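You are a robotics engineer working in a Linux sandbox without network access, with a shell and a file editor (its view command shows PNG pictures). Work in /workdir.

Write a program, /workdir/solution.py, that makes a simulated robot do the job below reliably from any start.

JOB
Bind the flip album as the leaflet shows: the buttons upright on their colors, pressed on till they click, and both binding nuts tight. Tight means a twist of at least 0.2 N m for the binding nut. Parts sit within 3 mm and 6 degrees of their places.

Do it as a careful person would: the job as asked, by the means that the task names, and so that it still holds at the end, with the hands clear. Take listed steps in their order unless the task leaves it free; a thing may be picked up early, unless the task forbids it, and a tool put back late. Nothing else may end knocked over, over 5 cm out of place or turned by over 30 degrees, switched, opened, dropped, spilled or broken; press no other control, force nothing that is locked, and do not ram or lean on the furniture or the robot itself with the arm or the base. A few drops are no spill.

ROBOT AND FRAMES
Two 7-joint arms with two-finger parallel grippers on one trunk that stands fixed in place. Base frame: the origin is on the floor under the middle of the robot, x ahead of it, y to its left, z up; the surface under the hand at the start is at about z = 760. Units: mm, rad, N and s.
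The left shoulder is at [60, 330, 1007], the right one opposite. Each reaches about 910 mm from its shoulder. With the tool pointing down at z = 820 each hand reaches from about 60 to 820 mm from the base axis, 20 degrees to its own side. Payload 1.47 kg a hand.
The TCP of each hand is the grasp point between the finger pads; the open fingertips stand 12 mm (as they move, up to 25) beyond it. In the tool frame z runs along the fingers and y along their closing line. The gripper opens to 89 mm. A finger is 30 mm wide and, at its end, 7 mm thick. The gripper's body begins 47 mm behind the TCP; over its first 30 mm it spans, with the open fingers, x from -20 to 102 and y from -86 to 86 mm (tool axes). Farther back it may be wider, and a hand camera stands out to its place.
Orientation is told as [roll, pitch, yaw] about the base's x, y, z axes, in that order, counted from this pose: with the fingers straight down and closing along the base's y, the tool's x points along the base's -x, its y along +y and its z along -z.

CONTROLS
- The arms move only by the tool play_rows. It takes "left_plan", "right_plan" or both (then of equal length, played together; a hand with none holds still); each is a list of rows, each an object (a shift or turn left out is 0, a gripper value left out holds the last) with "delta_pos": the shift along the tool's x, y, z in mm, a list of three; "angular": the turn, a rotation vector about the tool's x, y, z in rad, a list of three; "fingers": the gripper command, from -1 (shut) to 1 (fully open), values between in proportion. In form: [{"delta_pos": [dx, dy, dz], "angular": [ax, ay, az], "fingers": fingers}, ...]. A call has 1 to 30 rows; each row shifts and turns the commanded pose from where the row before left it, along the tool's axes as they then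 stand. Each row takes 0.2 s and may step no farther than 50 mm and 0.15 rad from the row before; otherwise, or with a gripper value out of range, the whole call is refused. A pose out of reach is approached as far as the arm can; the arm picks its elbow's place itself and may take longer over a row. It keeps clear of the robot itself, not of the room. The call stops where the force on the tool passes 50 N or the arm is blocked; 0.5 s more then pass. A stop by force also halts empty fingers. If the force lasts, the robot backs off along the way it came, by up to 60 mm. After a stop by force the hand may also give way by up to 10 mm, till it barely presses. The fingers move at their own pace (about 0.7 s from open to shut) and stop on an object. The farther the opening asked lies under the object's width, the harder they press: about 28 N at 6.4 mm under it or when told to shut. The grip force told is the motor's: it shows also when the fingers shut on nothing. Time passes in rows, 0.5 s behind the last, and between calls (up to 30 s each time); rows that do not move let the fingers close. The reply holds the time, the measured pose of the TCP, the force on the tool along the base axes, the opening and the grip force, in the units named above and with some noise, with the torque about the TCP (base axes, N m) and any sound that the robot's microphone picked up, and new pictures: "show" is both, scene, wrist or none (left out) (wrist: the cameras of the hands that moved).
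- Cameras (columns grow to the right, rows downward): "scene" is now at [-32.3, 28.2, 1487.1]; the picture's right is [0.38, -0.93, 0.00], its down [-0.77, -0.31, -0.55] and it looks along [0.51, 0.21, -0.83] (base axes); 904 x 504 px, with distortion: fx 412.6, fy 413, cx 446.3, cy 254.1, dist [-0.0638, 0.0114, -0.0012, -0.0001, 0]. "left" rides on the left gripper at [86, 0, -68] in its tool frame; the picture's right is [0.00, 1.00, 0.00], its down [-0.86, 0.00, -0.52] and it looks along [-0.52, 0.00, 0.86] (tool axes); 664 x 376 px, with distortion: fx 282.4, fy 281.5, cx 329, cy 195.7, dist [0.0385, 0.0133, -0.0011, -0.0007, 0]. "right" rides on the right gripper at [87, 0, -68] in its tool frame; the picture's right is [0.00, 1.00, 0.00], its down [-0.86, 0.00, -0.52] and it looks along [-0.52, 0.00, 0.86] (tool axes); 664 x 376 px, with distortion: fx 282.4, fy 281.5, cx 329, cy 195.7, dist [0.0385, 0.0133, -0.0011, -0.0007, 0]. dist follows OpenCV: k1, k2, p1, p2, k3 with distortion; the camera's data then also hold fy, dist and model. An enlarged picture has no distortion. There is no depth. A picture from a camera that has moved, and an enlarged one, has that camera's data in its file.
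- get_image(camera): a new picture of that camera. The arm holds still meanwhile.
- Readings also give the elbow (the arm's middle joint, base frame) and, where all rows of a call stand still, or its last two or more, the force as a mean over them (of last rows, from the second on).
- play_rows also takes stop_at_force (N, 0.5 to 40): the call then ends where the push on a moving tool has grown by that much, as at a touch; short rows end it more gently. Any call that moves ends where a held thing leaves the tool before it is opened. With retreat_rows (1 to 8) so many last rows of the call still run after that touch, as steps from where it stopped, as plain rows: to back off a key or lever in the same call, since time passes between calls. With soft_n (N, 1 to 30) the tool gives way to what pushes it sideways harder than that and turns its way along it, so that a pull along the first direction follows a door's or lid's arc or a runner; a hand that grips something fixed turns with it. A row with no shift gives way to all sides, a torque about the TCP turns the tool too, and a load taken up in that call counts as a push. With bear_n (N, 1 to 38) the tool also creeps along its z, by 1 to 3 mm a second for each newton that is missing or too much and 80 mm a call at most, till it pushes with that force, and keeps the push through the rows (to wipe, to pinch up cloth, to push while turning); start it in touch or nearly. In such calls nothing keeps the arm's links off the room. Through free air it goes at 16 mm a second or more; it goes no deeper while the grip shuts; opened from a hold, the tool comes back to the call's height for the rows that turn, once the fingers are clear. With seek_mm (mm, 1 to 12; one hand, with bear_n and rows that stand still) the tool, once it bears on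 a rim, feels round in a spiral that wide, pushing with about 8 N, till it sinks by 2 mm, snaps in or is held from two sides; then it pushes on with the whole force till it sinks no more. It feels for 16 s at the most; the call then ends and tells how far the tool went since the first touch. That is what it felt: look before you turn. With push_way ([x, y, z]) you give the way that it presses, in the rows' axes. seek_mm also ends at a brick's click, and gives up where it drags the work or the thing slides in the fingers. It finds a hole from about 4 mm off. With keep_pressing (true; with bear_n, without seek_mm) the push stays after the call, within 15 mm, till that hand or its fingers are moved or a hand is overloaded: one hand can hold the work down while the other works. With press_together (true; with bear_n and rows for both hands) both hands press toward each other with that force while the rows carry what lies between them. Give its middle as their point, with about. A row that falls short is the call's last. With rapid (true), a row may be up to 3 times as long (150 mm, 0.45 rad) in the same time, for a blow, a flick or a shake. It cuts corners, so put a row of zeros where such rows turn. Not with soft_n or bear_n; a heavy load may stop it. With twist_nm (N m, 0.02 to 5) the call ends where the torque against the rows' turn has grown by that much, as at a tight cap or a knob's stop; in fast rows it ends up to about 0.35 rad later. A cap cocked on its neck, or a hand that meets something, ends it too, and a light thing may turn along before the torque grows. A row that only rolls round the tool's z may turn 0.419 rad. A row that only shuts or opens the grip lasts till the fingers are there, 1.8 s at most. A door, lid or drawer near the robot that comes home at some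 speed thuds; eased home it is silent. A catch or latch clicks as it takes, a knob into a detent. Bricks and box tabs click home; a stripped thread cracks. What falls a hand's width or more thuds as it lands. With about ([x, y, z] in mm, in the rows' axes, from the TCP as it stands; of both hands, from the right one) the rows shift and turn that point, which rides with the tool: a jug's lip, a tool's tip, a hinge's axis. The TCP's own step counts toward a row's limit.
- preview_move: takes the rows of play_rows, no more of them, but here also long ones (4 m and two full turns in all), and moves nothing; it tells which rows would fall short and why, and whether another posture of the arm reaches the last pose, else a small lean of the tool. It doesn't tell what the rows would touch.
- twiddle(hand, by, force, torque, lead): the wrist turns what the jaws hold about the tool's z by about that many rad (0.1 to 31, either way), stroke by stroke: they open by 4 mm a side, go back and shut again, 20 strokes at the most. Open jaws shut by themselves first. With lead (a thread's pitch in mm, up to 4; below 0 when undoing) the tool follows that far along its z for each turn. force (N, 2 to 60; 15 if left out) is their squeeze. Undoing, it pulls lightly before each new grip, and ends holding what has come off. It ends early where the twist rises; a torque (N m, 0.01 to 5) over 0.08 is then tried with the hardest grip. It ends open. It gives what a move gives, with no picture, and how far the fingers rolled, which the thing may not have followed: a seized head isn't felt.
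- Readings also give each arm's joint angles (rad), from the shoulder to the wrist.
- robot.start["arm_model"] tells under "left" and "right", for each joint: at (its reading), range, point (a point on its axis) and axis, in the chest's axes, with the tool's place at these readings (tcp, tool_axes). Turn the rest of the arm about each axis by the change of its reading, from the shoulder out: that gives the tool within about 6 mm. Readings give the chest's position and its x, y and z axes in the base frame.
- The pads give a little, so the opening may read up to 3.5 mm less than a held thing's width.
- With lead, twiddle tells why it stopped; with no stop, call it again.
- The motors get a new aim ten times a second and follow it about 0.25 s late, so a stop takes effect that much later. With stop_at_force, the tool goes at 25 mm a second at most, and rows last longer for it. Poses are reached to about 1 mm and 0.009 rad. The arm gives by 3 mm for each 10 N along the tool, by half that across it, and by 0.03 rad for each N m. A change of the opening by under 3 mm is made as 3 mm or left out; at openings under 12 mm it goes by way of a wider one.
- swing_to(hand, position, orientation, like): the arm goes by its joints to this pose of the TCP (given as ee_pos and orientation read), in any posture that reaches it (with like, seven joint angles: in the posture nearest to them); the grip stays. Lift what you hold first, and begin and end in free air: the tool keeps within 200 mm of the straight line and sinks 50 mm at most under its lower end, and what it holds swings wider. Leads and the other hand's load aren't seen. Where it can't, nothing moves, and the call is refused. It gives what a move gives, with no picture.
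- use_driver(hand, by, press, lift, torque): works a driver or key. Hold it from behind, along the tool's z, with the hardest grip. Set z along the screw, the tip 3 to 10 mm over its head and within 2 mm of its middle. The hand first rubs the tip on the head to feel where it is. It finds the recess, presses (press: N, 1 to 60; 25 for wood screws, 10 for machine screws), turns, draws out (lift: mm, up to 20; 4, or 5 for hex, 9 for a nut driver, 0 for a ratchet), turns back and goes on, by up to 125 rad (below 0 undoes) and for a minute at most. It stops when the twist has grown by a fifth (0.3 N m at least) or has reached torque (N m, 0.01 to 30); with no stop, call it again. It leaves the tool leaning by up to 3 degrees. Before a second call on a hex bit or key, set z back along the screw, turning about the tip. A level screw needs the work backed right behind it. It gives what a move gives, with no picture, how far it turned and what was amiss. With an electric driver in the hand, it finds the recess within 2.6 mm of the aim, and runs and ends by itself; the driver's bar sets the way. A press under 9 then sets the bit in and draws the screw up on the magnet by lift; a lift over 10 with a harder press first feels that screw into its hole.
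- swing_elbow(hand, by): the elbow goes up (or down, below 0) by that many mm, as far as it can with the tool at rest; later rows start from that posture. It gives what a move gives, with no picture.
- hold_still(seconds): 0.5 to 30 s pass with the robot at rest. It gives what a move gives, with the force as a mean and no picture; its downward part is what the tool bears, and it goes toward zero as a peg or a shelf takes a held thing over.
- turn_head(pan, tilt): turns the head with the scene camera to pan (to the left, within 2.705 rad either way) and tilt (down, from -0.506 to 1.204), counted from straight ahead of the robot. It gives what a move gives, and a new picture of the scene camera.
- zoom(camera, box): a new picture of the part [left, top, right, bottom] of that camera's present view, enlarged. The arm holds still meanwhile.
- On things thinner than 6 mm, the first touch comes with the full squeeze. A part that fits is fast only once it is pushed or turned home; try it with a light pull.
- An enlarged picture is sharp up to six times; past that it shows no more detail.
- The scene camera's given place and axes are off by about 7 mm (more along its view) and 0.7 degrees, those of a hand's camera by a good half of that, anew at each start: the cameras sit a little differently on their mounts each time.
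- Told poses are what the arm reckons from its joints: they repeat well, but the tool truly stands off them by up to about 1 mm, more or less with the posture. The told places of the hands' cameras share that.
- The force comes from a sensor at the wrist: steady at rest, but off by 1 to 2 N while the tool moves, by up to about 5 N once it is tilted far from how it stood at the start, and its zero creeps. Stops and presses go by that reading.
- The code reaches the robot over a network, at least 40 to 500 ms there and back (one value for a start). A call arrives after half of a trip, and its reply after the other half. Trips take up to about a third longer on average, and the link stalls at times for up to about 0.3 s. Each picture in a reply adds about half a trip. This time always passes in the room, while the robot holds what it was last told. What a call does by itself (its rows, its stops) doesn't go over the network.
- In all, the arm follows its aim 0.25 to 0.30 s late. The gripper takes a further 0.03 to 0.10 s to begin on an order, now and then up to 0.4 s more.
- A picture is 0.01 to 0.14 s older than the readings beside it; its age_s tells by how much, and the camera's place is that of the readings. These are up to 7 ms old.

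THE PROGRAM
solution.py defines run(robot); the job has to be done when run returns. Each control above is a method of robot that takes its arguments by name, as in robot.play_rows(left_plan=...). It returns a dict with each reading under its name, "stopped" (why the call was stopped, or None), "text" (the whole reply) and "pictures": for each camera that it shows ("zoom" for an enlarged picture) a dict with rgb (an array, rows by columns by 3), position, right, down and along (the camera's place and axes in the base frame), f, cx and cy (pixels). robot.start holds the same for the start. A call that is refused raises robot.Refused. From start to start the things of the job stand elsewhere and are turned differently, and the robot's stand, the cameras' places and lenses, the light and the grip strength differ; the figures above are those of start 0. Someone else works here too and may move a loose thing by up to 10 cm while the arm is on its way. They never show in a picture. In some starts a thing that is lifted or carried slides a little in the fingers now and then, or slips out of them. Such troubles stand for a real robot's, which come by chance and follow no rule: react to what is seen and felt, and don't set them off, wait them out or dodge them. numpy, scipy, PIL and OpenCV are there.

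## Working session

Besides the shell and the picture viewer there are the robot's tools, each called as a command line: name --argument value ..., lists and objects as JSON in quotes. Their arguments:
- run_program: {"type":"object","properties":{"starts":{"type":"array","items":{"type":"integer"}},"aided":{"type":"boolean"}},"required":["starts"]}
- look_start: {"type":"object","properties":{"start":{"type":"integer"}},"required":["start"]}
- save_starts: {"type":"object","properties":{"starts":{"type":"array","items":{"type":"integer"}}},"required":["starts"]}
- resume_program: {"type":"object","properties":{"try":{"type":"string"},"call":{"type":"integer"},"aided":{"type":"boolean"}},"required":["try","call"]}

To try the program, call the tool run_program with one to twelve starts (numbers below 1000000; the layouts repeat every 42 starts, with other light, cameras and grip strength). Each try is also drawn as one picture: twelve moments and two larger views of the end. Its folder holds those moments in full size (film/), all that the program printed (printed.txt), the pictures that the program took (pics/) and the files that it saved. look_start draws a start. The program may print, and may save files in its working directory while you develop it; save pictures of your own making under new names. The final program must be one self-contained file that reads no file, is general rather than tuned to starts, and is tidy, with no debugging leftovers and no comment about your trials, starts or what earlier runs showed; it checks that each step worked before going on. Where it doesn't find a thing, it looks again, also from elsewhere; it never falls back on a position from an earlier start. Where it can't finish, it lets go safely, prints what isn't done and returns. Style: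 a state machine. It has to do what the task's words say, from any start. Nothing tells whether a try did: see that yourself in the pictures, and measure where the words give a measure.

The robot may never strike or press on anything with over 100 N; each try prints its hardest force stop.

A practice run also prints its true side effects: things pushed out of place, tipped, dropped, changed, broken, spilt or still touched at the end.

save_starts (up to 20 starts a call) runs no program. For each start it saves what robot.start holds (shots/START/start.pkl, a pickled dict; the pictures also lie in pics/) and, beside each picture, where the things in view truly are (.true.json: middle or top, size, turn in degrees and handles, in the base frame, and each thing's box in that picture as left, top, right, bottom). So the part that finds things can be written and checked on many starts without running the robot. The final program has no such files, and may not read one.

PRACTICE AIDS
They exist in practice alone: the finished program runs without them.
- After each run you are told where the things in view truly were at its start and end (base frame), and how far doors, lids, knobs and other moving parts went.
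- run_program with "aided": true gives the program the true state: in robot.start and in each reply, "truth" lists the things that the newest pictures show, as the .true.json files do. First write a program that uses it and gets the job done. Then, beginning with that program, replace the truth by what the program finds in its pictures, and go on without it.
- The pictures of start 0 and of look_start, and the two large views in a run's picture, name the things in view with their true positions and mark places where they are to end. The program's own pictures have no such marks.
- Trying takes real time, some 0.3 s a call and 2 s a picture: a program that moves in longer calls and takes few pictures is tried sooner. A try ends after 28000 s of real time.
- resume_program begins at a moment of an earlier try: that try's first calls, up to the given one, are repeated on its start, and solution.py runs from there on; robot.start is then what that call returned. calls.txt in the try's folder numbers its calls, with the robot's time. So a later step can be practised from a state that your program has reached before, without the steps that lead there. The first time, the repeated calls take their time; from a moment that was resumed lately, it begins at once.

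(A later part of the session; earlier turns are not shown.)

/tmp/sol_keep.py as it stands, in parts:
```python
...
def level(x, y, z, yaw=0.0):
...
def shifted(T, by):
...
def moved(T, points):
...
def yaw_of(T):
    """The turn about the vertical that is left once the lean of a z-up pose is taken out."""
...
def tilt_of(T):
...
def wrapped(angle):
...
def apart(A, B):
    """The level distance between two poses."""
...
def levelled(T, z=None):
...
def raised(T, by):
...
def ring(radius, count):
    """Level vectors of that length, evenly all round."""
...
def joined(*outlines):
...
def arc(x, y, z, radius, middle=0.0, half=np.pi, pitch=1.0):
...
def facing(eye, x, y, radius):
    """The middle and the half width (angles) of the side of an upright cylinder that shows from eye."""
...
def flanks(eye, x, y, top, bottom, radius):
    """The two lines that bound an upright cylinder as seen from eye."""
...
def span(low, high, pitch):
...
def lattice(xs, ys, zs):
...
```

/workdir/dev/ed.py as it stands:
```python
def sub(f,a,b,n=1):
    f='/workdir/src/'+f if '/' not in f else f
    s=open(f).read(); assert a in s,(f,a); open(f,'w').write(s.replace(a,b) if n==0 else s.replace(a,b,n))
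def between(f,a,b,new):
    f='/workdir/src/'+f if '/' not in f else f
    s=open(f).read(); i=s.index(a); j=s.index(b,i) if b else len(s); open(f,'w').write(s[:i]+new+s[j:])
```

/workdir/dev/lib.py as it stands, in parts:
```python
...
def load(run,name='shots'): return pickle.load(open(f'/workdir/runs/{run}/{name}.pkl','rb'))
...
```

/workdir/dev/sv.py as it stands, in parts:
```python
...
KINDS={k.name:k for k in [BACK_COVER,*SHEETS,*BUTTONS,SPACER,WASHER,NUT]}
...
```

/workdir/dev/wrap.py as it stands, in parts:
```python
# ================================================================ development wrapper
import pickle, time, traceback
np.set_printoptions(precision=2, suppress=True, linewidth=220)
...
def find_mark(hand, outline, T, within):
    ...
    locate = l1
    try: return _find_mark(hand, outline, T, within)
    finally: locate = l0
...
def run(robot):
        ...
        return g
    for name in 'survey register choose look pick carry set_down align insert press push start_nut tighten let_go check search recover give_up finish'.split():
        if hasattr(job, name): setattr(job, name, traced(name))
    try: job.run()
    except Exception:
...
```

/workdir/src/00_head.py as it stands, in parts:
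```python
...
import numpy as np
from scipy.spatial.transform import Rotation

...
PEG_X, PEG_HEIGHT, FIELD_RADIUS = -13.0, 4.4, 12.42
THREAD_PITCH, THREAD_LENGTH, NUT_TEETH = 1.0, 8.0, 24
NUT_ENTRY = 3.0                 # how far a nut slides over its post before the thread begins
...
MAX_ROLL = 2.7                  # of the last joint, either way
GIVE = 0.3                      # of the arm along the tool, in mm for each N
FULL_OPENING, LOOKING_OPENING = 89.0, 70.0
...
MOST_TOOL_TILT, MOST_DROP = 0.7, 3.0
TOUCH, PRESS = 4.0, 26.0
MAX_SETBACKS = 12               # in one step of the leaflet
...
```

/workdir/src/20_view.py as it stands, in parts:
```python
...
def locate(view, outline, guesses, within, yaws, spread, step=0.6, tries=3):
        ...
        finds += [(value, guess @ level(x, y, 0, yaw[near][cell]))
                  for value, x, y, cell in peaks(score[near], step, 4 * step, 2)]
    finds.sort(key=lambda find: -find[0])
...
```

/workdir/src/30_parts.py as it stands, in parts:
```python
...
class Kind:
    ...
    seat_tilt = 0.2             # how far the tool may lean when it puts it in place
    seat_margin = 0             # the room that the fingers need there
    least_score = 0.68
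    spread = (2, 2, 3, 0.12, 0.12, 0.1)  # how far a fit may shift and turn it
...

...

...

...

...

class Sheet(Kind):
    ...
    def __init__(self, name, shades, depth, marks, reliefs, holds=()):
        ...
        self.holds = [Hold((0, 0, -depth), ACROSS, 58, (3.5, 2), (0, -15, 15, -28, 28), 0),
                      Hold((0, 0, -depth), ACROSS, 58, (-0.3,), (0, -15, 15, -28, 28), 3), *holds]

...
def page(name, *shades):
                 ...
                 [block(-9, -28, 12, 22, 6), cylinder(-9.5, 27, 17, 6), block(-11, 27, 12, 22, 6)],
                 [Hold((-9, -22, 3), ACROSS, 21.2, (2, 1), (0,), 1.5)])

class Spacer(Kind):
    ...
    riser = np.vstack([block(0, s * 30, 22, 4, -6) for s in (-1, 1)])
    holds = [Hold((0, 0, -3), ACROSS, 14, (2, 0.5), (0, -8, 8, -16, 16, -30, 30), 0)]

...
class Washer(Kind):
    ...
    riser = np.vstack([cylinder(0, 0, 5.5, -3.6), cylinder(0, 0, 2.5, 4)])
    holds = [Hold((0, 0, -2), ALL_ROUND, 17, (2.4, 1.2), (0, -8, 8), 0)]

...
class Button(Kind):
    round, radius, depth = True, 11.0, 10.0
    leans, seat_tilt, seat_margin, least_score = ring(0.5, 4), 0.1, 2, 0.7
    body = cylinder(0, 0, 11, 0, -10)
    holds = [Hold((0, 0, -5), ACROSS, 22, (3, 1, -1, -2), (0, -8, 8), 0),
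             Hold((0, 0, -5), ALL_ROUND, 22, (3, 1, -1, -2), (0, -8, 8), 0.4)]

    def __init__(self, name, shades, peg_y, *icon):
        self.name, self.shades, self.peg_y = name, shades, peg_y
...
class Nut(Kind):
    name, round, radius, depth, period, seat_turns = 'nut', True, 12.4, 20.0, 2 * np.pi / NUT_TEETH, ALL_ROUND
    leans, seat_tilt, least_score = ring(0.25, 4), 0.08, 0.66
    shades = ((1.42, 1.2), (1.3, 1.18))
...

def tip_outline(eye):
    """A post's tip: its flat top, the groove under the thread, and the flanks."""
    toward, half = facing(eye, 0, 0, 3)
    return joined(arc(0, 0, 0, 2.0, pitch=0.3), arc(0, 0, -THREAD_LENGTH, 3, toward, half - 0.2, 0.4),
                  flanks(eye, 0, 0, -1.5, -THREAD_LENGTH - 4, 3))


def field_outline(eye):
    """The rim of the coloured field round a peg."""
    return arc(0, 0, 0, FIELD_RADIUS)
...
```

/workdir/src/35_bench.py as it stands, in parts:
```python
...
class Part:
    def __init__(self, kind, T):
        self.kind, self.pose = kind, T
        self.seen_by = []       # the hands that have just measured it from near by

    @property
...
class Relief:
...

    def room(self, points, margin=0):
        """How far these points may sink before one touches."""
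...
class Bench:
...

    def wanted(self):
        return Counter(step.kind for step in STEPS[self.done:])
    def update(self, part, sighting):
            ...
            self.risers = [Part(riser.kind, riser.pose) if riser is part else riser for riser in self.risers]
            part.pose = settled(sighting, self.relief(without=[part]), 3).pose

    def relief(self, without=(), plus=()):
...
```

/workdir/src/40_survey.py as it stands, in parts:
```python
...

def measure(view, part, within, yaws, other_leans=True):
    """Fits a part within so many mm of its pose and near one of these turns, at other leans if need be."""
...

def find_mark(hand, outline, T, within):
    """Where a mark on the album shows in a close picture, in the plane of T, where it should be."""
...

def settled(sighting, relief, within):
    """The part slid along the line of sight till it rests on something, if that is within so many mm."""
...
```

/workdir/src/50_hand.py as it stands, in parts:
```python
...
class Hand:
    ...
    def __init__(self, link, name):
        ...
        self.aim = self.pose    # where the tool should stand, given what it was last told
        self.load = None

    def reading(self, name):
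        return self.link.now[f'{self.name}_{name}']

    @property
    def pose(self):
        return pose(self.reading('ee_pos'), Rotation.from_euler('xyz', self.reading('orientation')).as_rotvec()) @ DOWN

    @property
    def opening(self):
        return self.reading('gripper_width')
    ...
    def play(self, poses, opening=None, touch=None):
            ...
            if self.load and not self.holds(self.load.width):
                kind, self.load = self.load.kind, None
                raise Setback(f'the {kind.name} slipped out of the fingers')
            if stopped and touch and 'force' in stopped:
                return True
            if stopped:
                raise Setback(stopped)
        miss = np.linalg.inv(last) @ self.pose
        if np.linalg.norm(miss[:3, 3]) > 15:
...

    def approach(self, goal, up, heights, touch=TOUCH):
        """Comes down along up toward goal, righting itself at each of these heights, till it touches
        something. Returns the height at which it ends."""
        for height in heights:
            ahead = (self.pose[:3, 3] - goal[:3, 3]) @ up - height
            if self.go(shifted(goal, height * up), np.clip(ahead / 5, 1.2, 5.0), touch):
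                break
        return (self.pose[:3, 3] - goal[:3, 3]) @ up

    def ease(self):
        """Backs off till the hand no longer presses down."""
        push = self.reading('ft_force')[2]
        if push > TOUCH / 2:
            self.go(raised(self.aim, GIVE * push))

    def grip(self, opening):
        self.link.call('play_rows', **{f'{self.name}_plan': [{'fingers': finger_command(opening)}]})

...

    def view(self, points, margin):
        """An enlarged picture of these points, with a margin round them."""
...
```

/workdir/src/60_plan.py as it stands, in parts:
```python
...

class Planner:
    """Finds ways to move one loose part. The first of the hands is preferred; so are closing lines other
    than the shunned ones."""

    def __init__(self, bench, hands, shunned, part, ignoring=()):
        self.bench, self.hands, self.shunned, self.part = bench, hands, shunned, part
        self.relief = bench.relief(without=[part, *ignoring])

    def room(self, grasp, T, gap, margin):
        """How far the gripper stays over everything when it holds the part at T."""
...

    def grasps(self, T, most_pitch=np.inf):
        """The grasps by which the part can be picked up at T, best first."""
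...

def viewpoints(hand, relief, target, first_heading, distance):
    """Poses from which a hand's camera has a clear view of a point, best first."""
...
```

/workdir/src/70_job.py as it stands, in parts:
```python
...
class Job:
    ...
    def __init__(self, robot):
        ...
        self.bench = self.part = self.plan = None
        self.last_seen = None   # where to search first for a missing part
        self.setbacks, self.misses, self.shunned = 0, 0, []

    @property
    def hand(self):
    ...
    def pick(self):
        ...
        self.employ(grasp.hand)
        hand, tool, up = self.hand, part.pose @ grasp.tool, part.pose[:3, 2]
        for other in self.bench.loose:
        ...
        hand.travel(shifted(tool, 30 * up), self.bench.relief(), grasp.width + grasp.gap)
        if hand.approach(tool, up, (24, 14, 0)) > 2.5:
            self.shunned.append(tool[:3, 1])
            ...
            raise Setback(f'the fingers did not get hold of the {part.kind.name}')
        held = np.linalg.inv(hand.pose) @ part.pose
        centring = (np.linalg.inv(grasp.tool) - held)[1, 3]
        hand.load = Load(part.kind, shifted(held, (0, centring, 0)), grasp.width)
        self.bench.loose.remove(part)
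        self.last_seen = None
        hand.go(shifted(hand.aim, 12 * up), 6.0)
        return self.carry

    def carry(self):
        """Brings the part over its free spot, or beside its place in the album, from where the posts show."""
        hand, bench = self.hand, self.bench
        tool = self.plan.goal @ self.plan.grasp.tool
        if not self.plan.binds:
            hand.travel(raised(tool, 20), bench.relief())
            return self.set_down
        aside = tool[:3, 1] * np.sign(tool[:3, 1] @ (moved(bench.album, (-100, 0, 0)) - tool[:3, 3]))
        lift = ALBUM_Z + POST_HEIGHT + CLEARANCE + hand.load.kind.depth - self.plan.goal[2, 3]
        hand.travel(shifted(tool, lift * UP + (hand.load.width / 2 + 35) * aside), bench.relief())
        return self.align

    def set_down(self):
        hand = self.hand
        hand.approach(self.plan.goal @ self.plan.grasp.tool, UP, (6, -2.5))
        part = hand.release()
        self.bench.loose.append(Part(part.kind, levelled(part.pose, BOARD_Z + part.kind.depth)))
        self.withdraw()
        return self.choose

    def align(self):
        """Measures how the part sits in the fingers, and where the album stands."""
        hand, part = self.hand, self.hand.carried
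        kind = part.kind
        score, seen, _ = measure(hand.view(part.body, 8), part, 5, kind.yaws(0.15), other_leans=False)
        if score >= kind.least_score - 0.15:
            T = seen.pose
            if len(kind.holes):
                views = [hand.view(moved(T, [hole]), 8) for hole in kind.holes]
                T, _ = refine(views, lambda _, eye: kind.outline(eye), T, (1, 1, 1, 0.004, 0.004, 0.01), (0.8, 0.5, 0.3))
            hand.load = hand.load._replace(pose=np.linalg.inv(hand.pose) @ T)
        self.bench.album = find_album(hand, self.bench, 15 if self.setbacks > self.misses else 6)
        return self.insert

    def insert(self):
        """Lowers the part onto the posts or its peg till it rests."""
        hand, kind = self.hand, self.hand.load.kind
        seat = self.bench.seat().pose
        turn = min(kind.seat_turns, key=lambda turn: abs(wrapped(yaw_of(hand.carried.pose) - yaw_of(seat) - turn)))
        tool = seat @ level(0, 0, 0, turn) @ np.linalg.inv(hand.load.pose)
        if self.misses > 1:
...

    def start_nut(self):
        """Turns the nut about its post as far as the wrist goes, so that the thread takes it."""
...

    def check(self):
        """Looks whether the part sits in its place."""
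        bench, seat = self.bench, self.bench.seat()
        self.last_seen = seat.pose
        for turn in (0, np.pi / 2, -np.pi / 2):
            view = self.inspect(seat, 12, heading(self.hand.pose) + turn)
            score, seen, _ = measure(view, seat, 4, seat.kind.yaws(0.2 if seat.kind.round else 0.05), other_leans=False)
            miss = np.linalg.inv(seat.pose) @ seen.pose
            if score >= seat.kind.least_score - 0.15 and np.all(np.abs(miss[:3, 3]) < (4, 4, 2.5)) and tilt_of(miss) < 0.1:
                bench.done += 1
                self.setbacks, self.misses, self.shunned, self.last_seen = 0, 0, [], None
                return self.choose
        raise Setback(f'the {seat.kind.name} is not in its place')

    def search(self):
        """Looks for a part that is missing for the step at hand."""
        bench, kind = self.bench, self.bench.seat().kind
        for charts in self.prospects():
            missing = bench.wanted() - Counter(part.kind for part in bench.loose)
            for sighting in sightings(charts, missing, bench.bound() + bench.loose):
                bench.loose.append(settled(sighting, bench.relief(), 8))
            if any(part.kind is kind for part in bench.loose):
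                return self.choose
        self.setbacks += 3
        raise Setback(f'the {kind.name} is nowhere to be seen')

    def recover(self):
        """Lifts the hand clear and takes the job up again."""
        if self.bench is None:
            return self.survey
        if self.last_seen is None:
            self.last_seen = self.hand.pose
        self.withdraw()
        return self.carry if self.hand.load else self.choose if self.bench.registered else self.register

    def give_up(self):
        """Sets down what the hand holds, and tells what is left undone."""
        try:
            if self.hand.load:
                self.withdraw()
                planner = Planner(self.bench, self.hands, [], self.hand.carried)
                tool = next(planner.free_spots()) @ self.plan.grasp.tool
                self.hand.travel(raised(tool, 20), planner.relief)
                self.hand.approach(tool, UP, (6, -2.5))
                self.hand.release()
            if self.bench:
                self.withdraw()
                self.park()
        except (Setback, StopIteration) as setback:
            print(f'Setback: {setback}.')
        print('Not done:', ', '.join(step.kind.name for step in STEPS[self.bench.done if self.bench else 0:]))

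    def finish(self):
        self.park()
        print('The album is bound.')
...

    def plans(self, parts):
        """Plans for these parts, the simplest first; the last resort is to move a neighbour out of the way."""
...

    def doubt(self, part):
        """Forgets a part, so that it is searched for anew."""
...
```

View /workdir/pics/m.png

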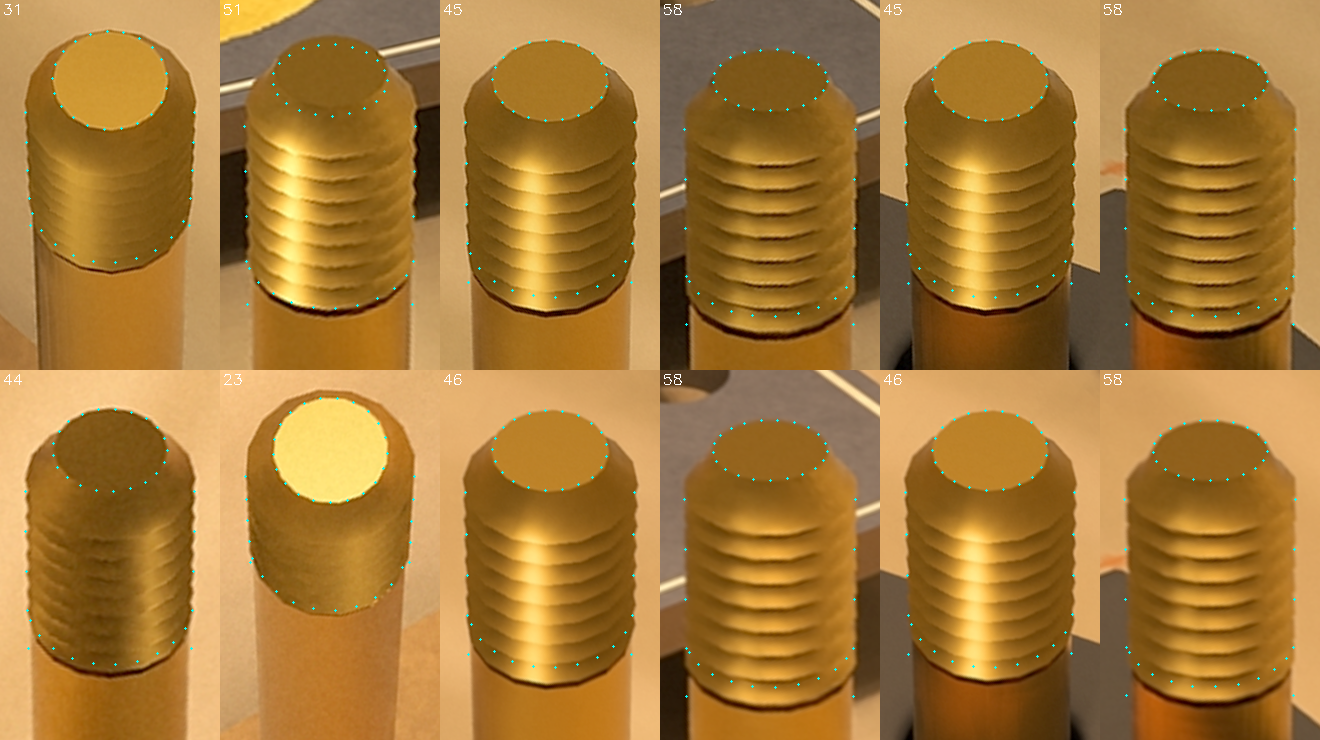

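```bash
cd /workdir; export OMP_NUM_THREADS=1 OPENBLAS_NUM_THREADS=1; cat > /tmp/e2.py <<'EOF'
from ed import *
between('30_parts.py', "def tip_outline", "def field_outline", '''def tip_outline(eye):
    """A post's tip: its flat top, the shoulder under its cone, and the thread down to its groove."""
    toward, half = facing(eye, 0, 0, 3)
    shoulder = np.arccos(max(-1.0, -0.6 * eye[2] / max(1.0, np.hypot(*eye[:2]))))
    return joined(arc(0, 0, 0, 2.0, pitch=0.25), arc(0, 0, -1.7, 3, toward, shoulder, 0.6),
                  flanks(eye, 0, 0, -1.7, -THREAD_LENGTH, 2.95), arc(0, 0, -THREAD_LENGTH, 3, toward, half - 0.2, 0.5))


''')
sub('00_head.py', "1.0, 8.0, 24", "1.0, 8.8, 24")
sub('20_view.py', "peaks(score[near], step, 4 * step, 2)]", "peaks(score[near], step, 4 * step, max(2, tries // len(guesses)))]")
EOF
PYTHONPATH=dev python /tmp/e2.py; cd dev; cat > w3.py <<'EOF'
from sv import *
for run in sys.argv[1:]:
    V=views(run); out=[]
    for i,d in enumerate(V):
        if d['kind']!='tip_outline' or i>108 or (run.endswith('13') and i>26): continue
        v=mk(d); row=[]
        for sh in ((0,0,0),(2.5,-2,0),(-3,1.5,0)):
            t0=time.time()
            T,s=locate(v,tip_outline,[shifted(d['T'][0],sh)],6,(0.,),(2,2,.01,.001,.001,.001),step=.3,tries=6); row.append((s,T[:2,3]))
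        sp=np.ptp([r[1] for r in row],axis=0).max(); dd=np.abs(row[0][1]-d['T'][1][:2,3]).max()
        out.append(f"{i}:{row[0][0]:.2f}"+(f'(spread {sp:.2f})' if sp>0.08 else '')+(f'[moved {dd:.2f}]' if dd>0.15 else ''))
    print(run,' '.join(out),time.time()-t0)
EOF
python w3.py 024_start0 024_start5 024_start13; python sv.py 024_start13 20 024_start0 84
```

```text
024_start0 9:0.92 10:0.83[moved 0.47] 16:0.95 17:0.89 23:0.94 24:0.83 30:0.96 31:0.84 37:0.93 38:0.82 44:0.97 45:0.84 51:0.93 52:0.84 58:0.96 59:0.85 65:0.93 66:0.81 72:0.97 73:0.90 77:0.87 78:0.93[moved 4.13] 80:0.87 81:0.90 91:0.85[moved 5.09] 92:0.89 94:0.84 95:0.91 100:0.95 101:0.85[moved 0.54] 106:0.92 107:0.00(spread 6.40)[moved 0.30] 0.0139617919921875
024_start5 9:0.86 10:0.92 16:0.93 17:0.90 23:0.85 24:0.93 30:0.95 31:0.91 37:0.84 38:0.94 44:0.94 45:0.92 51:0.88 52:0.93 58:0.95 59:0.91 65:0.87 66:0.92 72:0.96 73:0.84 77:0.94 78:0.93 84:0.95 85:0.84 90:0.95 91:0.83(spread 0.08) 96:0.95 97:0.47(spread 5.46)[moved 3.27] 99:0.96 100:0.39(spread 4.69)[moved 7.56] 102:0.96 103:0.39(spread 3.62)[moved 10.45] 105:0.94 106:0.40(spread 5.22)[moved 10.52] 108:0.94 0.034290313720703125
024_start13 9:0.91 10:0.74[moved 0.50] 16:0.95 17:0.82 24:0.86 25:0.41(spread 3.47)[moved 0.19] 0.016190767288208008
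```

View /workdir/pics/m.png

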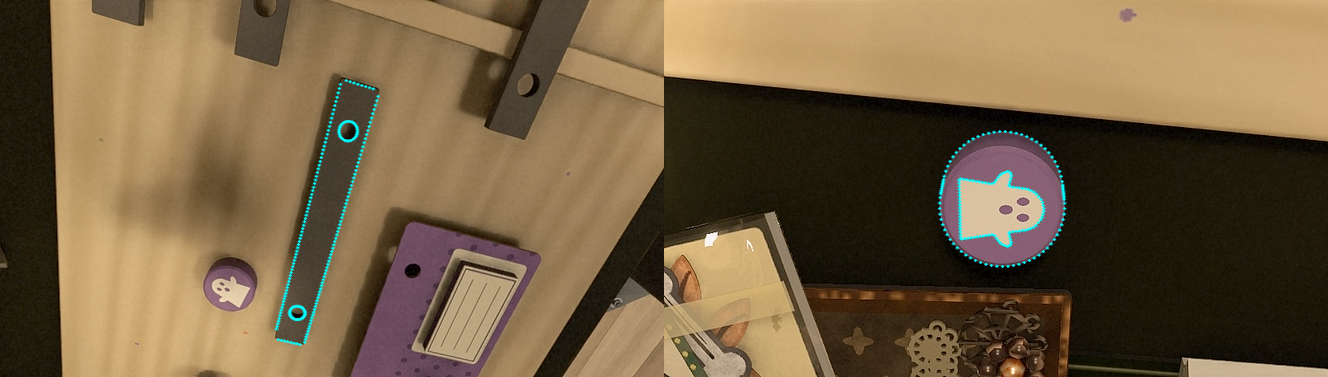

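```bash
cd /workdir; export OMP_NUM_THREADS=1 OPENBLAS_NUM_THREADS=1; cat > /tmp/e3.py <<'EOF'
from ed import *
sub('00_head.py', "from scipy.spatial.transform import Rotation", "from scipy.spatial import cKDTree\nfrom scipy.spatial.transform import Rotation")
sub('00_head.py', "GIVE = 0.3 ", "GIVE = 0.5 ")
sub('00_head.py', "TOUCH, PRESS = 4.0, 26.0", "TOUCH, PUSH, PRESS = 3.0, 8.0, 28.0\nMAKESHIFT = 10                  # the penalty of a hold that is only used when there is no other way")
# holds
sub('30_parts.py', "(-0.3,), (0, -15, 15, -28, 28), 3), *holds]", "(-0.3,), (0, -15, 15, -28, 28), MAKESHIFT), *holds]")
sub('30_parts.py', "ACROSS, 21.2, (2, 1), (0,), 1.5)", "ACROSS, 21.2, (2.5, 1.5), (0,), 1.5)")
sub('30_parts.py', "    holds = [Hold((0, 0, -3), ACROSS, 14, (2, 0.5), (0, -8, 8, -16, 16, -30, 30), 0)]",
 "    holds = [Hold((0, 0, -3), ACROSS, 14, (2.6, 1.6), (0, -8, 8), 0),\n             Hold((0, 0, -3), ACROSS, 14, (2.6, 1.6, 0.6), (0, -16, 16, -30, 30), MAKESHIFT)]")
sub('30_parts.py', "    holds = [Hold((0, 0, -2), ALL_ROUND, 17, (2.4, 1.2), (0, -8, 8), 0)]",
 "    holds = [Hold((0, 0, -2), ALL_ROUND, 17, (4, 3), (0, -8, 8), 0),\n             Hold((0, 0, -2), ALL_ROUND, 17, (1.3,), (0, -8, 8), MAKESHIFT)]")
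between('30_parts.py', "    holds = [Hold((0, 0, -5), ACROSS, 22", "    def __init__(self, name, shades, peg_y", '''    holds = [Hold((0, 0, -5), ACROSS, 22, (3, 1.5, 0), (0, -8, 8), 0),
             Hold((0, 0, -5), ALL_ROUND, 22, (3, 1.5, 0), (0, -8, 8), 0.4),
             Hold((0, 0, -5), ALL_ROUND, 22, (-1.3,), (0, -8, 8), MAKESHIFT)]

''')
sub('30_parts.py', "    seat_margin = 0             # the room that the fingers need there\n", "    seat_margin = 0             # the room that the fingers need there,\n    seat_drop = MOST_DROP       # and how far over its place they may let go of it\n")
sub('30_parts.py', "leans, seat_tilt, seat_margin, least_score = ring(0.5, 4), 0.1, 2, 0.7", "leans, seat_tilt, seat_margin, seat_drop, least_score = ring(0.5, 4), 0.1, 2, -1, 0.7")
sub('30_parts.py', "leans, seat_tilt, least_score = ring(0.25, 4), 0.08, 0.66", "leans, seat_tilt, seat_drop, least_score = ring(0.25, 4), 0.08, -1, 0.66")
# bench
sub('35_bench.py', "        self.seen_by = []       # the hands that have just measured it from near by\n",
 "        self.seen_by = []       # the hands that have just measured it from near by,\n        self.offset = np.zeros(3)  # and how far off this pose it then showed\n")
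sub('35_bench.py', "            part.pose = settled(sighting, self.relief(without=[part]), 3).pose\n",
 "            part.pose = settled(sighting, self.relief(without=[part]), 4).pose\n        offset = T[:3, 3] - part.pose[:3, 3]\n        part.offset = offset * min(0.8, 1.5 / max(abs(offset[2]), 0.1))\n")
sub('35_bench.py', "    def wanted(self):", '''    def marks(self):
        """Where the album is measured for the step at hand: a button's field, or else the tips of the bare posts."""
        seat = self.seat()
        if seat.kind in BUTTONS:
            return [raised(seat.pose, -seat.kind.depth)]
        sides = (-1,) if self.bound()[-1].kind is NUT else (-1, 1)
        return [self.album @ level(POST_X, side * POST_Y, POST_HEIGHT) for side in sides]

    def wanted(self):''')
between('40_survey.py', "def measure(", "def settled(", '''def measure(view, part, within, yaws, leans=None):
    """Fits a part within so many mm of its pose and near one of these turns; if it doesn't fit well, also
    at these leans (by default those at which it may lie)."""
    kind, T = part.kind, part.pose
    step = max(0.5 if kind.round else 0.8, 1.3 * view.mm_per_pixel(T[:3, 3]))
    fit = locate(view, kind.outline, [T], within, yaws, kind.spread, step)
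    if not kind.round and tilt_of(T) < 0.02:
        flat = locate(view, kind.outline, [T], within, yaws, (2, 2, 0.4, 0.003, 0.003, 0.03), step)
        flat = refine([view], lambda _, eye: kind.outline(eye), flat[0], kind.spread, (0.5 * step,))
        fit = flat if flat[1] > fit[1] - 0.02 else fit
    leans = [(0, 0, 0), *kind.leans] if leans is None else leans
    if len(leans) and fit[1] < kind.least_score + 0.1:
        guesses = [pose(part.middle, lean) @ level(0, 0, kind.depth / 2, yaw_of(T)) for lean in leans]
        other = locate(view, kind.outline, guesses, within, yaws, kind.spread, step, tries=5)
        fit = other if other[1] > fit[1] + 0.03 else fit
    in_sight = view.shows(view.project(moved(fit[0], kind.body[::7]))).mean()
    return Sighting(fit[1] * min(1.0, in_sight / 0.7), Part(kind, fit[0]), view)


def find_mark(hand, outline, T, within, depth=0.01):
    """Where a mark of the album shows in a close picture: within so many mm of T, and about depth off its plane."""
    view = hand.view(moved(T, outline(np.zeros(3))[0]), within)
    found, score = locate(view, outline, [T], within, (0.0,), (2, 2, depth, 0.001, 0.001, 0.001), step=0.3, tries=6)
    if score < 0.6:
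        raise Setback('the album does not show clearly')
    return found[:3, 3]


def find_album(hand, bench, within):
    """The album's pose, from its marks."""
    album, marks = bench.album, bench.marks()
    if bench.seat().kind in BUTTONS:
        found = [find_mark(hand, field_outline, marks[0], min(within, 10), 0.5)]
    else:
        found = [find_mark(hand, tip_outline, mark, within) for mark in marks]
    places = moved(np.linalg.inv(album), [mark[:3, 3] for mark in marks])
    if len(found) == 2:
        eye, across = (hand.pose @ hand.mount)[:3, 3], found[1] - found[0]
        found = eye + (found - eye) * 2 * POST_Y / np.linalg.norm(across)
        album = level(0, 0, 0, np.arctan2(-across[0], across[1]))
    album = shifted(album, (found - moved(album, places)).mean(0))
    if abs(album[2, 3] - ALBUM_Z) > 4:
        raise Setback('the album does not sit in its jig')
    return album


''')
# hand
between('50_hand.py', "    def approach(", "    def grip(", '''    def approach(self, goal, up, heights, touch=TOUCH):
        """Comes down along up toward goal, righting itself at each of these heights, till it touches
        something. Returns the height at which it ends."""
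        free = self.push
        for height in heights:
            ahead = (self.pose[:3, 3] - goal[:3, 3]) @ up - height
            if self.go(shifted(goal, height * up), np.clip(ahead / 8, 0.7, 5.0), touch) or self.push - free > touch / 2:
                break
        return (self.pose[:3, 3] - goal[:3, 3]) @ up

    def ease(self):
        """Backs off till the hand no longer presses down."""
        for _ in range(3):
            if self.push > TOUCH:
                self.go(raised(self.aim, GIVE * (self.push - 1)))

''')
sub('50_hand.py', "    @property\n    def carried(self):", "    @property\n    def push(self):\n        return self.reading('ft_force')[2]\n\n    @property\n    def carried(self):")
sub('50_hand.py', "    def view(self, points, margin):", '''    def sighting_poses(self, tools, points, room):
        """Those of the tool's poses at which the camera sees these points with so much room past the hand."""
        body = cKDTree(self.body())
        for tool in tools:
            ahead = moved(np.linalg.inv(tool @ self.mount), points)
            rays = moved(self.mount, np.linspace(0.3 * ahead, ahead, 40))
            if np.all(np.abs(ahead[:, :2]) < np.multiply((1.0, 0.55), ahead[:, 2:])) and body.query(rays)[0].min() > room:
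                yield tool

    def view(self, points, margin):''')
# planner
between('60_plan.py', "class Planner:", "    def room(", '''class Planner:
    """Finds ways to move one part. The first of the hands is preferred; so are closing lines other than
    the shunned ones."""

    def __init__(self, bench, hands, shunned, part, ignoring=()):
        self.bench, self.hands, self.shunned, self.part = bench, hands, shunned, part
        self.relief = bench.relief(without=[part, *ignoring])

''')
between('60_plan.py', "    def grasps(", "def viewpoints(", '''    def grasps(self, T, makeshift, most_pitch=np.inf):
        """The proper or the makeshift grasps by which the part can be picked up at T, best first."""
        tools, widths, costs = grips(self.part.kind)
        placed = T @ tools
        usable = np.flatnonzero(((costs >= MAKESHIFT) == makeshift) & (tool_tilt(tools) <= most_pitch + 0.001)
                                & (tool_tilt(placed) <= MOST_TOOL_TILT))
        costs = costs + 2.5 * tool_tilt(placed) + sum(1.5 * (np.abs(placed[:, :3, 1] @ line) > 0.9) for line in self.shunned)
        totals = costs[usable, None, None] + np.array([0, 0.5])[:, None] + [cost for _, _, cost in APPROACHES]
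        for k, hand, approach in zip(*np.unravel_index(np.argsort(totals, axis=None, kind='stable'), totals.shape)):
            gap, margin, _ = APPROACHES[approach]
            grasp = Grasp(self.hands[hand], tools[usable[k]], widths[usable[k]], gap)
            if self.room(grasp, T, gap, margin) >= 0.2:
                yield grasp

    def fits(self, grasp, seat):
        """Whether the part, held like that, can be brought to this pose in the album."""
        kind = self.part.kind
        return self.room(grasp, seat, 1, kind.seat_margin) >= -kind.seat_drop

    def direct(self, T, makeshift=False):
        """A plan that takes the part from T straight into the album."""
        kind = self.part.kind
        seats = [self.bench.seat().pose @ level(0, 0, 0, turn) for turn in kind.seat_turns]
        for grasp in self.grasps(T, makeshift, kind.seat_tilt):
            best_roll = MAX_ROLL if kind is NUT else grasp.hand.roll(T @ grasp.tool) / 2
            for seat in sorted(seats, key=lambda seat: abs(grasp.hand.roll(seat @ grasp.tool) - best_roll)):
                if self.fits(grasp, seat):
                    return Plan(self.part, grasp, seat, True)
        return None

    def free_spots(self):
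        """Level poses on the bare board: the roomy ones first, and of those the ones near the album."""
        kind, board = self.part.kind, self.bench.board
        body, spots = kind.body[::23], []
        for x, y, _ in lattice(span(-90, 90, 10), span(-360, 360, 15), [0]):
            for turn in ALL_ROUND[::2]:
                spot = level(x, y, kind.depth, turn)
                if np.all(np.abs(moved(spot, body)[:, :2]) < np.array(BOARD_HALF) - 20):
                    margins = [m for m in (8, 20, 30) if self.relief.room(moved(board @ spot, body), m) > -0.5]
                    if margins:
                        spots.append((np.hypot(x, y) - 6 * margins[-1], board @ spot))
                    elif kind.round:
                        break
        return [spot for _, spot in sorted(spots, key=lambda spot: spot[0])]

    def relay(self, grasps, onward=True):
        """A plan that sets the part down on a free spot; with onward, on one from where it can be bound."""
        grasps = [*islice((grasp for grasp in grasps if MOST_DROP + self.part.kind.depth + moved(
            grasp.tool, gripper_body(grasp.width, grasp.width + RELEASE))[:, 2].min() > 0.1), 12)]
        verdicts = {}
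        for grasp, (index, spot) in product(grasps, enumerate(self.free_spots() if grasps else [])):
            room = self.room(grasp, spot, RELEASE, 4)
            if room >= -MOST_DROP and abs(grasp.hand.roll(spot @ grasp.tool)) < 2:
                if onward and index not in verdicts and len(verdicts) < 40:
                    verdicts[index] = self.direct(spot) or self.part.kind.depth < 4 and self.direct(spot, True)
                if not onward or verdicts.get(index):
                    return Plan(self.part, grasp, raised(spot, max(0, -room)), False)
        return None


''')
# job
sub('70_job.py', "self.setbacks, self.misses, self.shunned = 0, 0, []\n", "self.setbacks, self.misses, self.shunned = 0, 0, []\n        self.placing = False    # whether the part of the step at hand may be in the album by now\n")
sub('70_job.py', "hand, tool, up = self.hand, part.pose @ grasp.tool, part.pose[:3, 2]", "hand, seen, up = self.hand, shifted(part.pose, part.offset), part.pose[:3, 2]\n        tool = seen @ grasp.tool")
sub('70_job.py', "held = np.linalg.inv(hand.pose) @ part.pose", "held = np.linalg.inv(hand.pose) @ seen")
sub('70_job.py', "if hand.approach(tool, up, (24, 14, 0)) > 2.5:", "if hand.approach(tool, up, (22, 12, 0)) > 2.5:")
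between('70_job.py', "    def carry(", "    def start_nut(", '''    def carry(self):
        """Brings the part over its free spot, or over the album to where the marks show past it."""
        hand, bench, relief = self.hand, self.bench, self.bench.relief()
        tool = self.plan.goal @ self.plan.grasp.tool
        if not self.plan.binds:
            hand.travel(raised(tool, 20), relief)
            return self.set_down
        tool = raised(tool, ALBUM_Z + POST_HEIGHT + CLEARANCE + hand.load.kind.depth - self.plan.goal[2, 3])
        marks = np.vstack([moved(mark, ring(FIELD_RADIUS, 8) if hand.load.kind in BUTTONS else [(0, 0, 0), (0, 0, -THREAD_LENGTH)])
                           for mark in bench.marks()])
        around = (shifted(tool, aside) for radius in span(0, 100, 5) for aside in ring(radius, 12))
        around = (T for T in around if hand.reaches(T) and not relief.overreach(moved(T, hand.body())))
        hand.travel(next(hand.sighting_poses(around, marks, 7 + min(self.setbacks, 5)), tool), relief)
        return self.align

    def unload(self):
        """Plans to set down the part that the hand holds."""
        planner = Planner(self.bench, self.hands, [], self.hand.carried)
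        self.plan = planner.relay([self.plan.grasp]) or planner.relay([self.plan.grasp], onward=False)
        if self.plan is None:
            raise Setback('there is no free spot')
        return self.carry

    def set_down(self):
        hand = self.hand
        hand.approach(self.plan.goal @ self.plan.grasp.tool, UP, (6, -3))
        hand.ease()
        part = hand.release()
        self.bench.loose.append(Part(part.kind, levelled(part.pose, BOARD_Z + part.kind.depth)))
        self.withdraw()
        return self.choose

    def align(self):
        """Measures how the part sits in the fingers, and where the album stands."""
        hand, part = self.hand, self.hand.carried
        kind = part.kind
        leans = [angle * hand.pose[:3, 1] for angle in (-0.3, -0.15, 0.15, 0.3)]
        score, seen, _ = measure(hand.view(part.body, 8), part, 6, kind.yaws(0.15), leans)
        if score >= kind.least_score - 0.15:
            T = seen.pose
            if len(kind.holes):
                views = [hand.view(moved(T, [hole]), 8) for hole in kind.holes]
                T, _ = refine(views, lambda _, eye: kind.outline(eye), T, (1, 1, 1, 0.004, 0.004, 0.01), (0.8, 0.5, 0.3))
            hand.load = hand.load._replace(pose=np.linalg.inv(hand.pose) @ T)
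        self.plan = self.plan._replace(grasp=self.plan.grasp._replace(tool=np.linalg.inv(hand.load.pose)))
        if tool_tilt(self.plan.grasp.tool) > kind.seat_tilt + 0.15:
            return self.unload
        self.bench.album = find_album(hand, self.bench, 15 if self.setbacks > self.misses else 6)
        return self.insert

    def insert(self):
        """Lowers the part onto the posts or its peg till it rests."""
        hand, kind = self.hand, self.hand.load.kind
        seat = self.bench.seat().pose
        turn = min(kind.seat_turns, key=lambda turn: abs(wrapped(yaw_of(hand.carried.pose) - yaw_of(seat) - turn)))
        tool = seat @ level(0, 0, 0, turn) @ self.plan.grasp.tool
        if self.misses > 1:
            tool = shifted(tool, ring(1.0, 5)[2 * self.misses % 5])
        entry, rest = kind.heights(STEPS[self.bench.done].seat)
        hand.go(raised(tool, hand.pose[2, 3] - tool[2, 3]), 12.0)
        self.placing = True
        height = hand.approach(tool, UP, (entry + 6, entry + 2.5, max(entry - 5, rest - 2)))
        if height > max(entry - 3, rest + 1.5):
            self.misses += 1
            raise Setback(f'the {kind.name} did not go on')
        return self.press if kind in BUTTONS else self.start_nut if kind is NUT else self.slide

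    def slide(self):
        """Leads the part down the posts, joggling it where it catches."""
        hand = self.hand
        home = raised(hand.aim, self.bench.seat().pose[2, 3] - hand.carried.pose[2, 3])
        height = hand.pose[2, 3] - home[2, 3]
        for aside, force in zip([np.zeros(3)] * 2 + ring(0.7, 3), (TOUCH + 1, 6, 6, 6, PUSH)):
            if height > hand.load.kind.seat_drop + 1:
                height = hand.approach(shifted(home, aside), UP, [h for h in (3, -2) if h < height - 1], force)
        hand.ease()
        return self.let_go

    def press(self):
        """Presses the button on till it clicks."""
        self.press_down(PRESS)
        return self.let_go

    def push(self):
        """Pushes a part that isn't quite home down with the fingertips."""
        hand, bench, seat = self.hand, self.bench, self.bench.seat()
        spot = moved(seat.pose, seat.kind.holes).mean(0) if len(seat.kind.holes) else seat.pose[:3, 3]
        tools = [tool_at(spot + UP * fingertip(10), yaw_of(bench.album) + turn) for turn in ACROSS]
        tool = min(tools, key=lambda tool: abs(hand.roll(tool)) + 9 * (not hand.reaches(tool)))
        self.pushes += 1
        hand.travel(raised(tool, ALBUM_Z + POST_HEIGHT + CLEARANCE - spot[2]), bench.relief(plus=[seat]), 10)
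        if seat.kind in BUTTONS:
            if hand.approach(tool, UP, (10, -1)) > -0.5:
                self.press_down(PRESS)
        else:
            hand.approach(tool, UP, (4, -2), PUSH)
        self.withdraw()
        return self.check

''')
between('70_job.py', "    def check(", "    def search(", '''    def check(self):
        """Looks whether the part sits in its place."""
        bench, seat = self.bench, self.bench.seat()
        kind = seat.kind
        for turn in (0, np.pi / 2, -np.pi / 2):
            view = self.inspect(seat, 12, heading(self.hand.pose) + turn)
            score, seen, _ = measure(view, seat, 4, kind.yaws(0.2 if kind.round else 0.05), leans=())
            miss = np.linalg.inv(seat.pose) @ seen.pose
            if score >= kind.least_score - 0.15 and np.all(np.abs(miss[:3, 3]) < (4, 4, 2.2)) and tilt_of(miss) < 0.1:
                bench.done += 1
                self.begin_step()
                return self.choose
        if kind is not NUT and not self.pushes:
            return self.push
        self.placing, self.pushes, self.last_seen = False, 0, seat.pose
        raise Setback(f'the {kind.name} is not in its place')

''')
between('70_job.py', "    def search(", "    def finish(", '''    def search(self):
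        """Looks for a part that is missing for the step at hand."""
        bench, kind = self.bench, self.bench.seat().kind
        known = sum(part.kind is kind for part in bench.loose)
        for charts in self.prospects():
            missing = bench.wanted() - Counter(part.kind for part in bench.loose)
            for sighting in sightings(charts, missing, bench.bound() + bench.loose):
                bench.loose.append(settled(sighting, bench.relief(), 8))
            if sum(part.kind is kind for part in bench.loose) > known:
                self.last_seen = None
                return self.choose
        self.last_seen = None
        self.setbacks += 3
        raise Setback(f'the {kind.name} is nowhere to be seen')

    def recover(self):
        """Lifts the hand clear and takes the job up again."""
        if self.bench is None:
            return self.survey
        hand = self.hand
        if hand.lost:
            self.last_seen, hand.lost = hand.pose, False
        self.withdraw()
        if hand.load:
            self.placing = False
            return self.carry if self.plan else self.unload
        if not self.bench.registered:
            return self.register
        return self.check if self.placing else self.choose if self.last_seen is None else self.search

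    def give_up(self):
        """Sets down what the hand holds, and tells what is left undone."""
        try:
            if self.bench:
                self.withdraw()
                if self.hand.load:
                    for state in (self.unload, self.carry, self.set_down):
                        state()
                self.park()
        except Setback as setback:
            print(f'Setback: {setback}.')
        print('Not done:', ', '.join(step.kind.name for step in STEPS[self.bench.done if self.bench else 0:]))

''')
between('70_job.py', "    def plans(", "    def doubt(", '''    def begin_step(self):
        self.setbacks = self.misses = self.pushes = 0
        self.shunned = []       # closing lines along which a grasp has failed
        self.placing = False    # whether the part may be in the album by now
        self.last_seen = None   # where to search first for a part that has gone missing

    def plans(self, parts):
        """Plans for these parts, the simplest first; the last resort is to move a neighbour out of the way."""
        planners = [Planner(self.bench, self.hands, self.shunned, part) for part in parts]
        for makeshift in (False, True):
            yield from (planner.direct(planner.part.pose, makeshift) for planner in planners)
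            yield from (planner.relay(planner.grasps(planner.part.pose, makeshift)) for planner in planners)
        part = parts[0]
        if part.seen_by and not any(planners[0].grasps(part.pose, False)):
            for other in sorted(self.bench.loose, key=lambda other: apart(part.pose, other.pose))[1:4]:
                if any(Planner(self.bench, self.hands, [], part, [other]).grasps(part.pose, False)):
                    planner = Planner(self.bench, self.hands, self.shunned, other)
                    yield planner.relay(planner.grasps(other.pose, False), onward=False)

    def press_down(self, force):
        """Presses straight down till something clicks or the push reaches this force."""
        hand = self.hand
        self.link.heard = ''
        while 'snap' not in self.link.heard and hand.push < force - 5 and hand.pose[2, 3] > self.bench.seat().pose[2, 3]:
            if hand.go(raised(hand.aim, -8), 0.8, force - hand.push):
                break
        hand.ease()

''')
between('70_job.py', "        self.last_seen = None   # where to search first for a missing part", "    @property", "        self.begin_step()\n\n")
sub('50_hand.py', "        self.load = None\n\n    def reading", "        self.load, self.lost = None, False\n\n    def reading")
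sub('50_hand.py', "kind, self.load = self.load.kind, None\n", "kind, self.load, self.lost = self.load.kind, None, True\n")
sub('50_hand.py', "            if stopped:\n                raise Setback(stopped)\n", "            if stopped:\n                raise Setback(stopped)\n")
sub('70_job.py', "        self.bench.loose.remove(part)\n        self.last_seen = None\n", "        self.bench.loose.remove(part)\n")
sub('/workdir/dev/wrap.py', "def find_mark(hand, outline, T, within):", "def find_mark(hand, outline, T, *within):")
sub('/workdir/dev/wrap.py', "_find_mark(hand, outline, T, within)", "_find_mark(hand, outline, T, *within)")
sub('/workdir/dev/wrap.py', "set_down align insert", "unload slide set_down align insert")
sub('/workdir/dev/wrap.py', "    try: job.run()", "    print_ = print\n    print = lambda *a: None if str(a[0]).startswith('Setback') else print_(*a)\n    try: job.run()")
sub('/workdir/dev/wrap.py', "import pickle, time, traceback", "import pickle, time, traceback, builtins\nprint = builtins.print")
EOF
PYTHONPATH=dev python /tmp/e3.py && ./build.sh && cd dev && time python p1.py 0 1 2 3 5 6 7 9 11 12 13 17; cat > w4.py <<'EOF'
from sv import *
for run in sys.argv[1:]:
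    out=[]
    for i,d in enumerate(views(run)):
        if d['tag']!='measure' or KINDS[d['kind']].round: continue
        k=KINDS[d['kind']]; s=measure(mk(d),Part(k,d['T'][0]),8,k.yaws(0.12))
        out.append(f"{i}{k.name[:2]}:{s.score:.2f} z{s.part.pose[2,3]-d['T'][0][2,3]:+.1f}"+(f"(was {d['T'][1][2,3]-d['T'][0][2,3]:+.1f})" if abs(s.part.pose[2,3]-d['T'][1][2,3])>.3 else ''))
    print(run,' '.join(out))
EOF
python w4.py 024_start13 024_start5
```

```text
0 [475. 180.] spaL, greL, spaL, creL, spaL, purL, spaL, oraL, spaL, froL, pumL t0.38, ghoL> t0.45 1s, ghoL, catL, batL t0.08 tight, wasL, wasL, nutL, nutL
1 [475. 180.] spaL, greL, spaL, creL, spaL, purL, spaL, oraL, spaL, froL, pumL, ghoL tight, catR> t0.01, catR, batR> t0.11, batR t0.08, wasL, wasL, nutL, nutL
2 [475.  80.] spaL t0.08, greL, spaR, creL, spaL, purL, spaR, oraL, spaL, froL, pumL> t0.18 tight 1s, pumL, ghoL t0.38, catL, batL> t0.17 tight, batL, wasL, wasL, nutL, nutL
3 [425. 230.] spaL, greL, spaL, creL, spaL, purL, spaL, oraL, spaL, froL, pumL, ghoL> t0.08, ghoR, catL> t0.15 1s, catL, batL, wasL, wasL, nutL, nutL t0.08
5 [625.  80.] spaR t0.18, greL, spaR t0.18, creL, spaR t0.18, purR t0.08, spaR t0.18, oraL, spaR t0.18, froL, pumL t0.33, ghoL> t0.18, ghoL t0.08, catL, batR> t0.60, batR t0.08, wasL, wasL, nutL t0.08, nutR t0.08
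6 [525. 180.] spaL, greL, spaL, creL, spaL, purL, spaL t0.18, oraL, spaL, froL, pumL, ghoR t0.43, catR, batR> tight 1s, batR, wasL, wasL, nutL, nutL
7 [575. -20.] spaR, greR, spaR, creL, spaR, purR, spaR, oraL, spaR, froL, pumR> t0.10, pumR, NONE ghost button [-116.87 -143.91    2.01] yaw 126.0 lean [ -8.88 -32.02], catR, batR> t0.18 tight, batR t0.08, wasR, wasR, nutL t0.08, nutL t0.08
9 [425. 180.] spaL, greL, spaL, creL, spaL, purL, spaL, oraL, spaL, froL, pumL> t0.18 tight 1s, pumL, ghoL> t0.60 1s, ghoL, catL>, catL, batL, wasL, wasL, nutL, nutL t0.01
11 [425. 180.] spaL, greL, spaL, creL, spaL, purL, spaL, oraL, spaL, froL, pumL, ghoL, catL t0.22, batL, wasL, wasL, nutL, nutL
12 [575. 180.] spaL, greL, spaL t0.18 tight, creL, spaL, purL, spaL, oraL, spaR>, spaL tight, froL, pumL t0.49, ghoL>, ghoL t0.08, catL, batR> t0.03, batR, wasL, wasL, nutL, nutL
13 [625. 130.] spaL t0.18 tight, greL, spaL t0.08, creL, spaR>, spaL t0.08, purL, spaR>, spaL tight, oraL, spaR>, spaL tight, froL, pumL t0.30, ghoR>, ghoL, catL, batL t0.31, wasL, wasL, nutL, nutL
17 [625.  80.] spaR t0.18, greL, spaR t0.18, creL, spaR t0.18, purR t0.08, spaR t0.18, oraL, spaR t0.18, froL, pumR> t0.60, pumL t0.08, ghoR t0.50 tight, catR, batR, wasL, wasL, nutL, nutL> t0.18, nutL
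024_start13 4ba:0.83 z+0.8 5sp:0.95 z-0.1 6sp:0.81 z-0.6 11sp:0.82 z-0.1(was -0.5) 12gr:0.94 z+0.3 13gr:0.85 z+0.6 18gr:0.94 z+0.4 19sp:0.91 z-0.1 20sp:0.94 z-1.3(was -3.9) 21sp:0.73 z+1.7 26sp:0.73 z+4.4 30sp:0.80 z-1.8 34sp:0.77 z-1.8 38sp:0.77 z-2.0 42sp:0.78 z-2.0 46sp:0.79 z-2.2 50sp:0.79 z-2.2 54sp:0.79 z-2.1 58sp:0.78 z-2.3 62sp:0.80 z-2.6 66sp:0.82 z-1.7(was +1.7) 70sp:0.83 z-4.8(was +0.3)
024_start5 4ba:0.82 z+2.2 5sp:0.94 z-0.3 6sp:0.79 z-1.3 11sp:0.86 z+1.1 12gr:0.84 z-0.3 13gr:0.78 z+0.5 18gr:0.91 z+0.8 19sp:0.95 z-1.2 20sp:0.80 z-1.7 25sp:0.78 z-0.4 26cr:0.84 z+0.7 27cr:0.71 z+0.4 32cr:0.83 z+1.2 33sp:0.96 z-1.5 34sp:0.84 z-1.7 39sp:0.88 z+0.4 40pu:0.97 z-1.4 41pu:0.87 z-0.5 46pu:0.94 z+0.2 47sp:0.95 z-1.8 48sp:0.80 z-2.1 53sp:0.84 z+2.3 54or:0.81 z+0.3 55or:0.79 z+0.2 60or:0.86 z+0.4 61sp:0.94 z-0.1 62sp:0.86 z-0.9 67sp:0.80 z+0.9 68fr:0.88 z+0.8(was -1.3) 69fr:0.85 z+0.7 74fr:0.91 z+1.1
real	1m53.985s
user	1m54.246s
sys	0m0.496s
```

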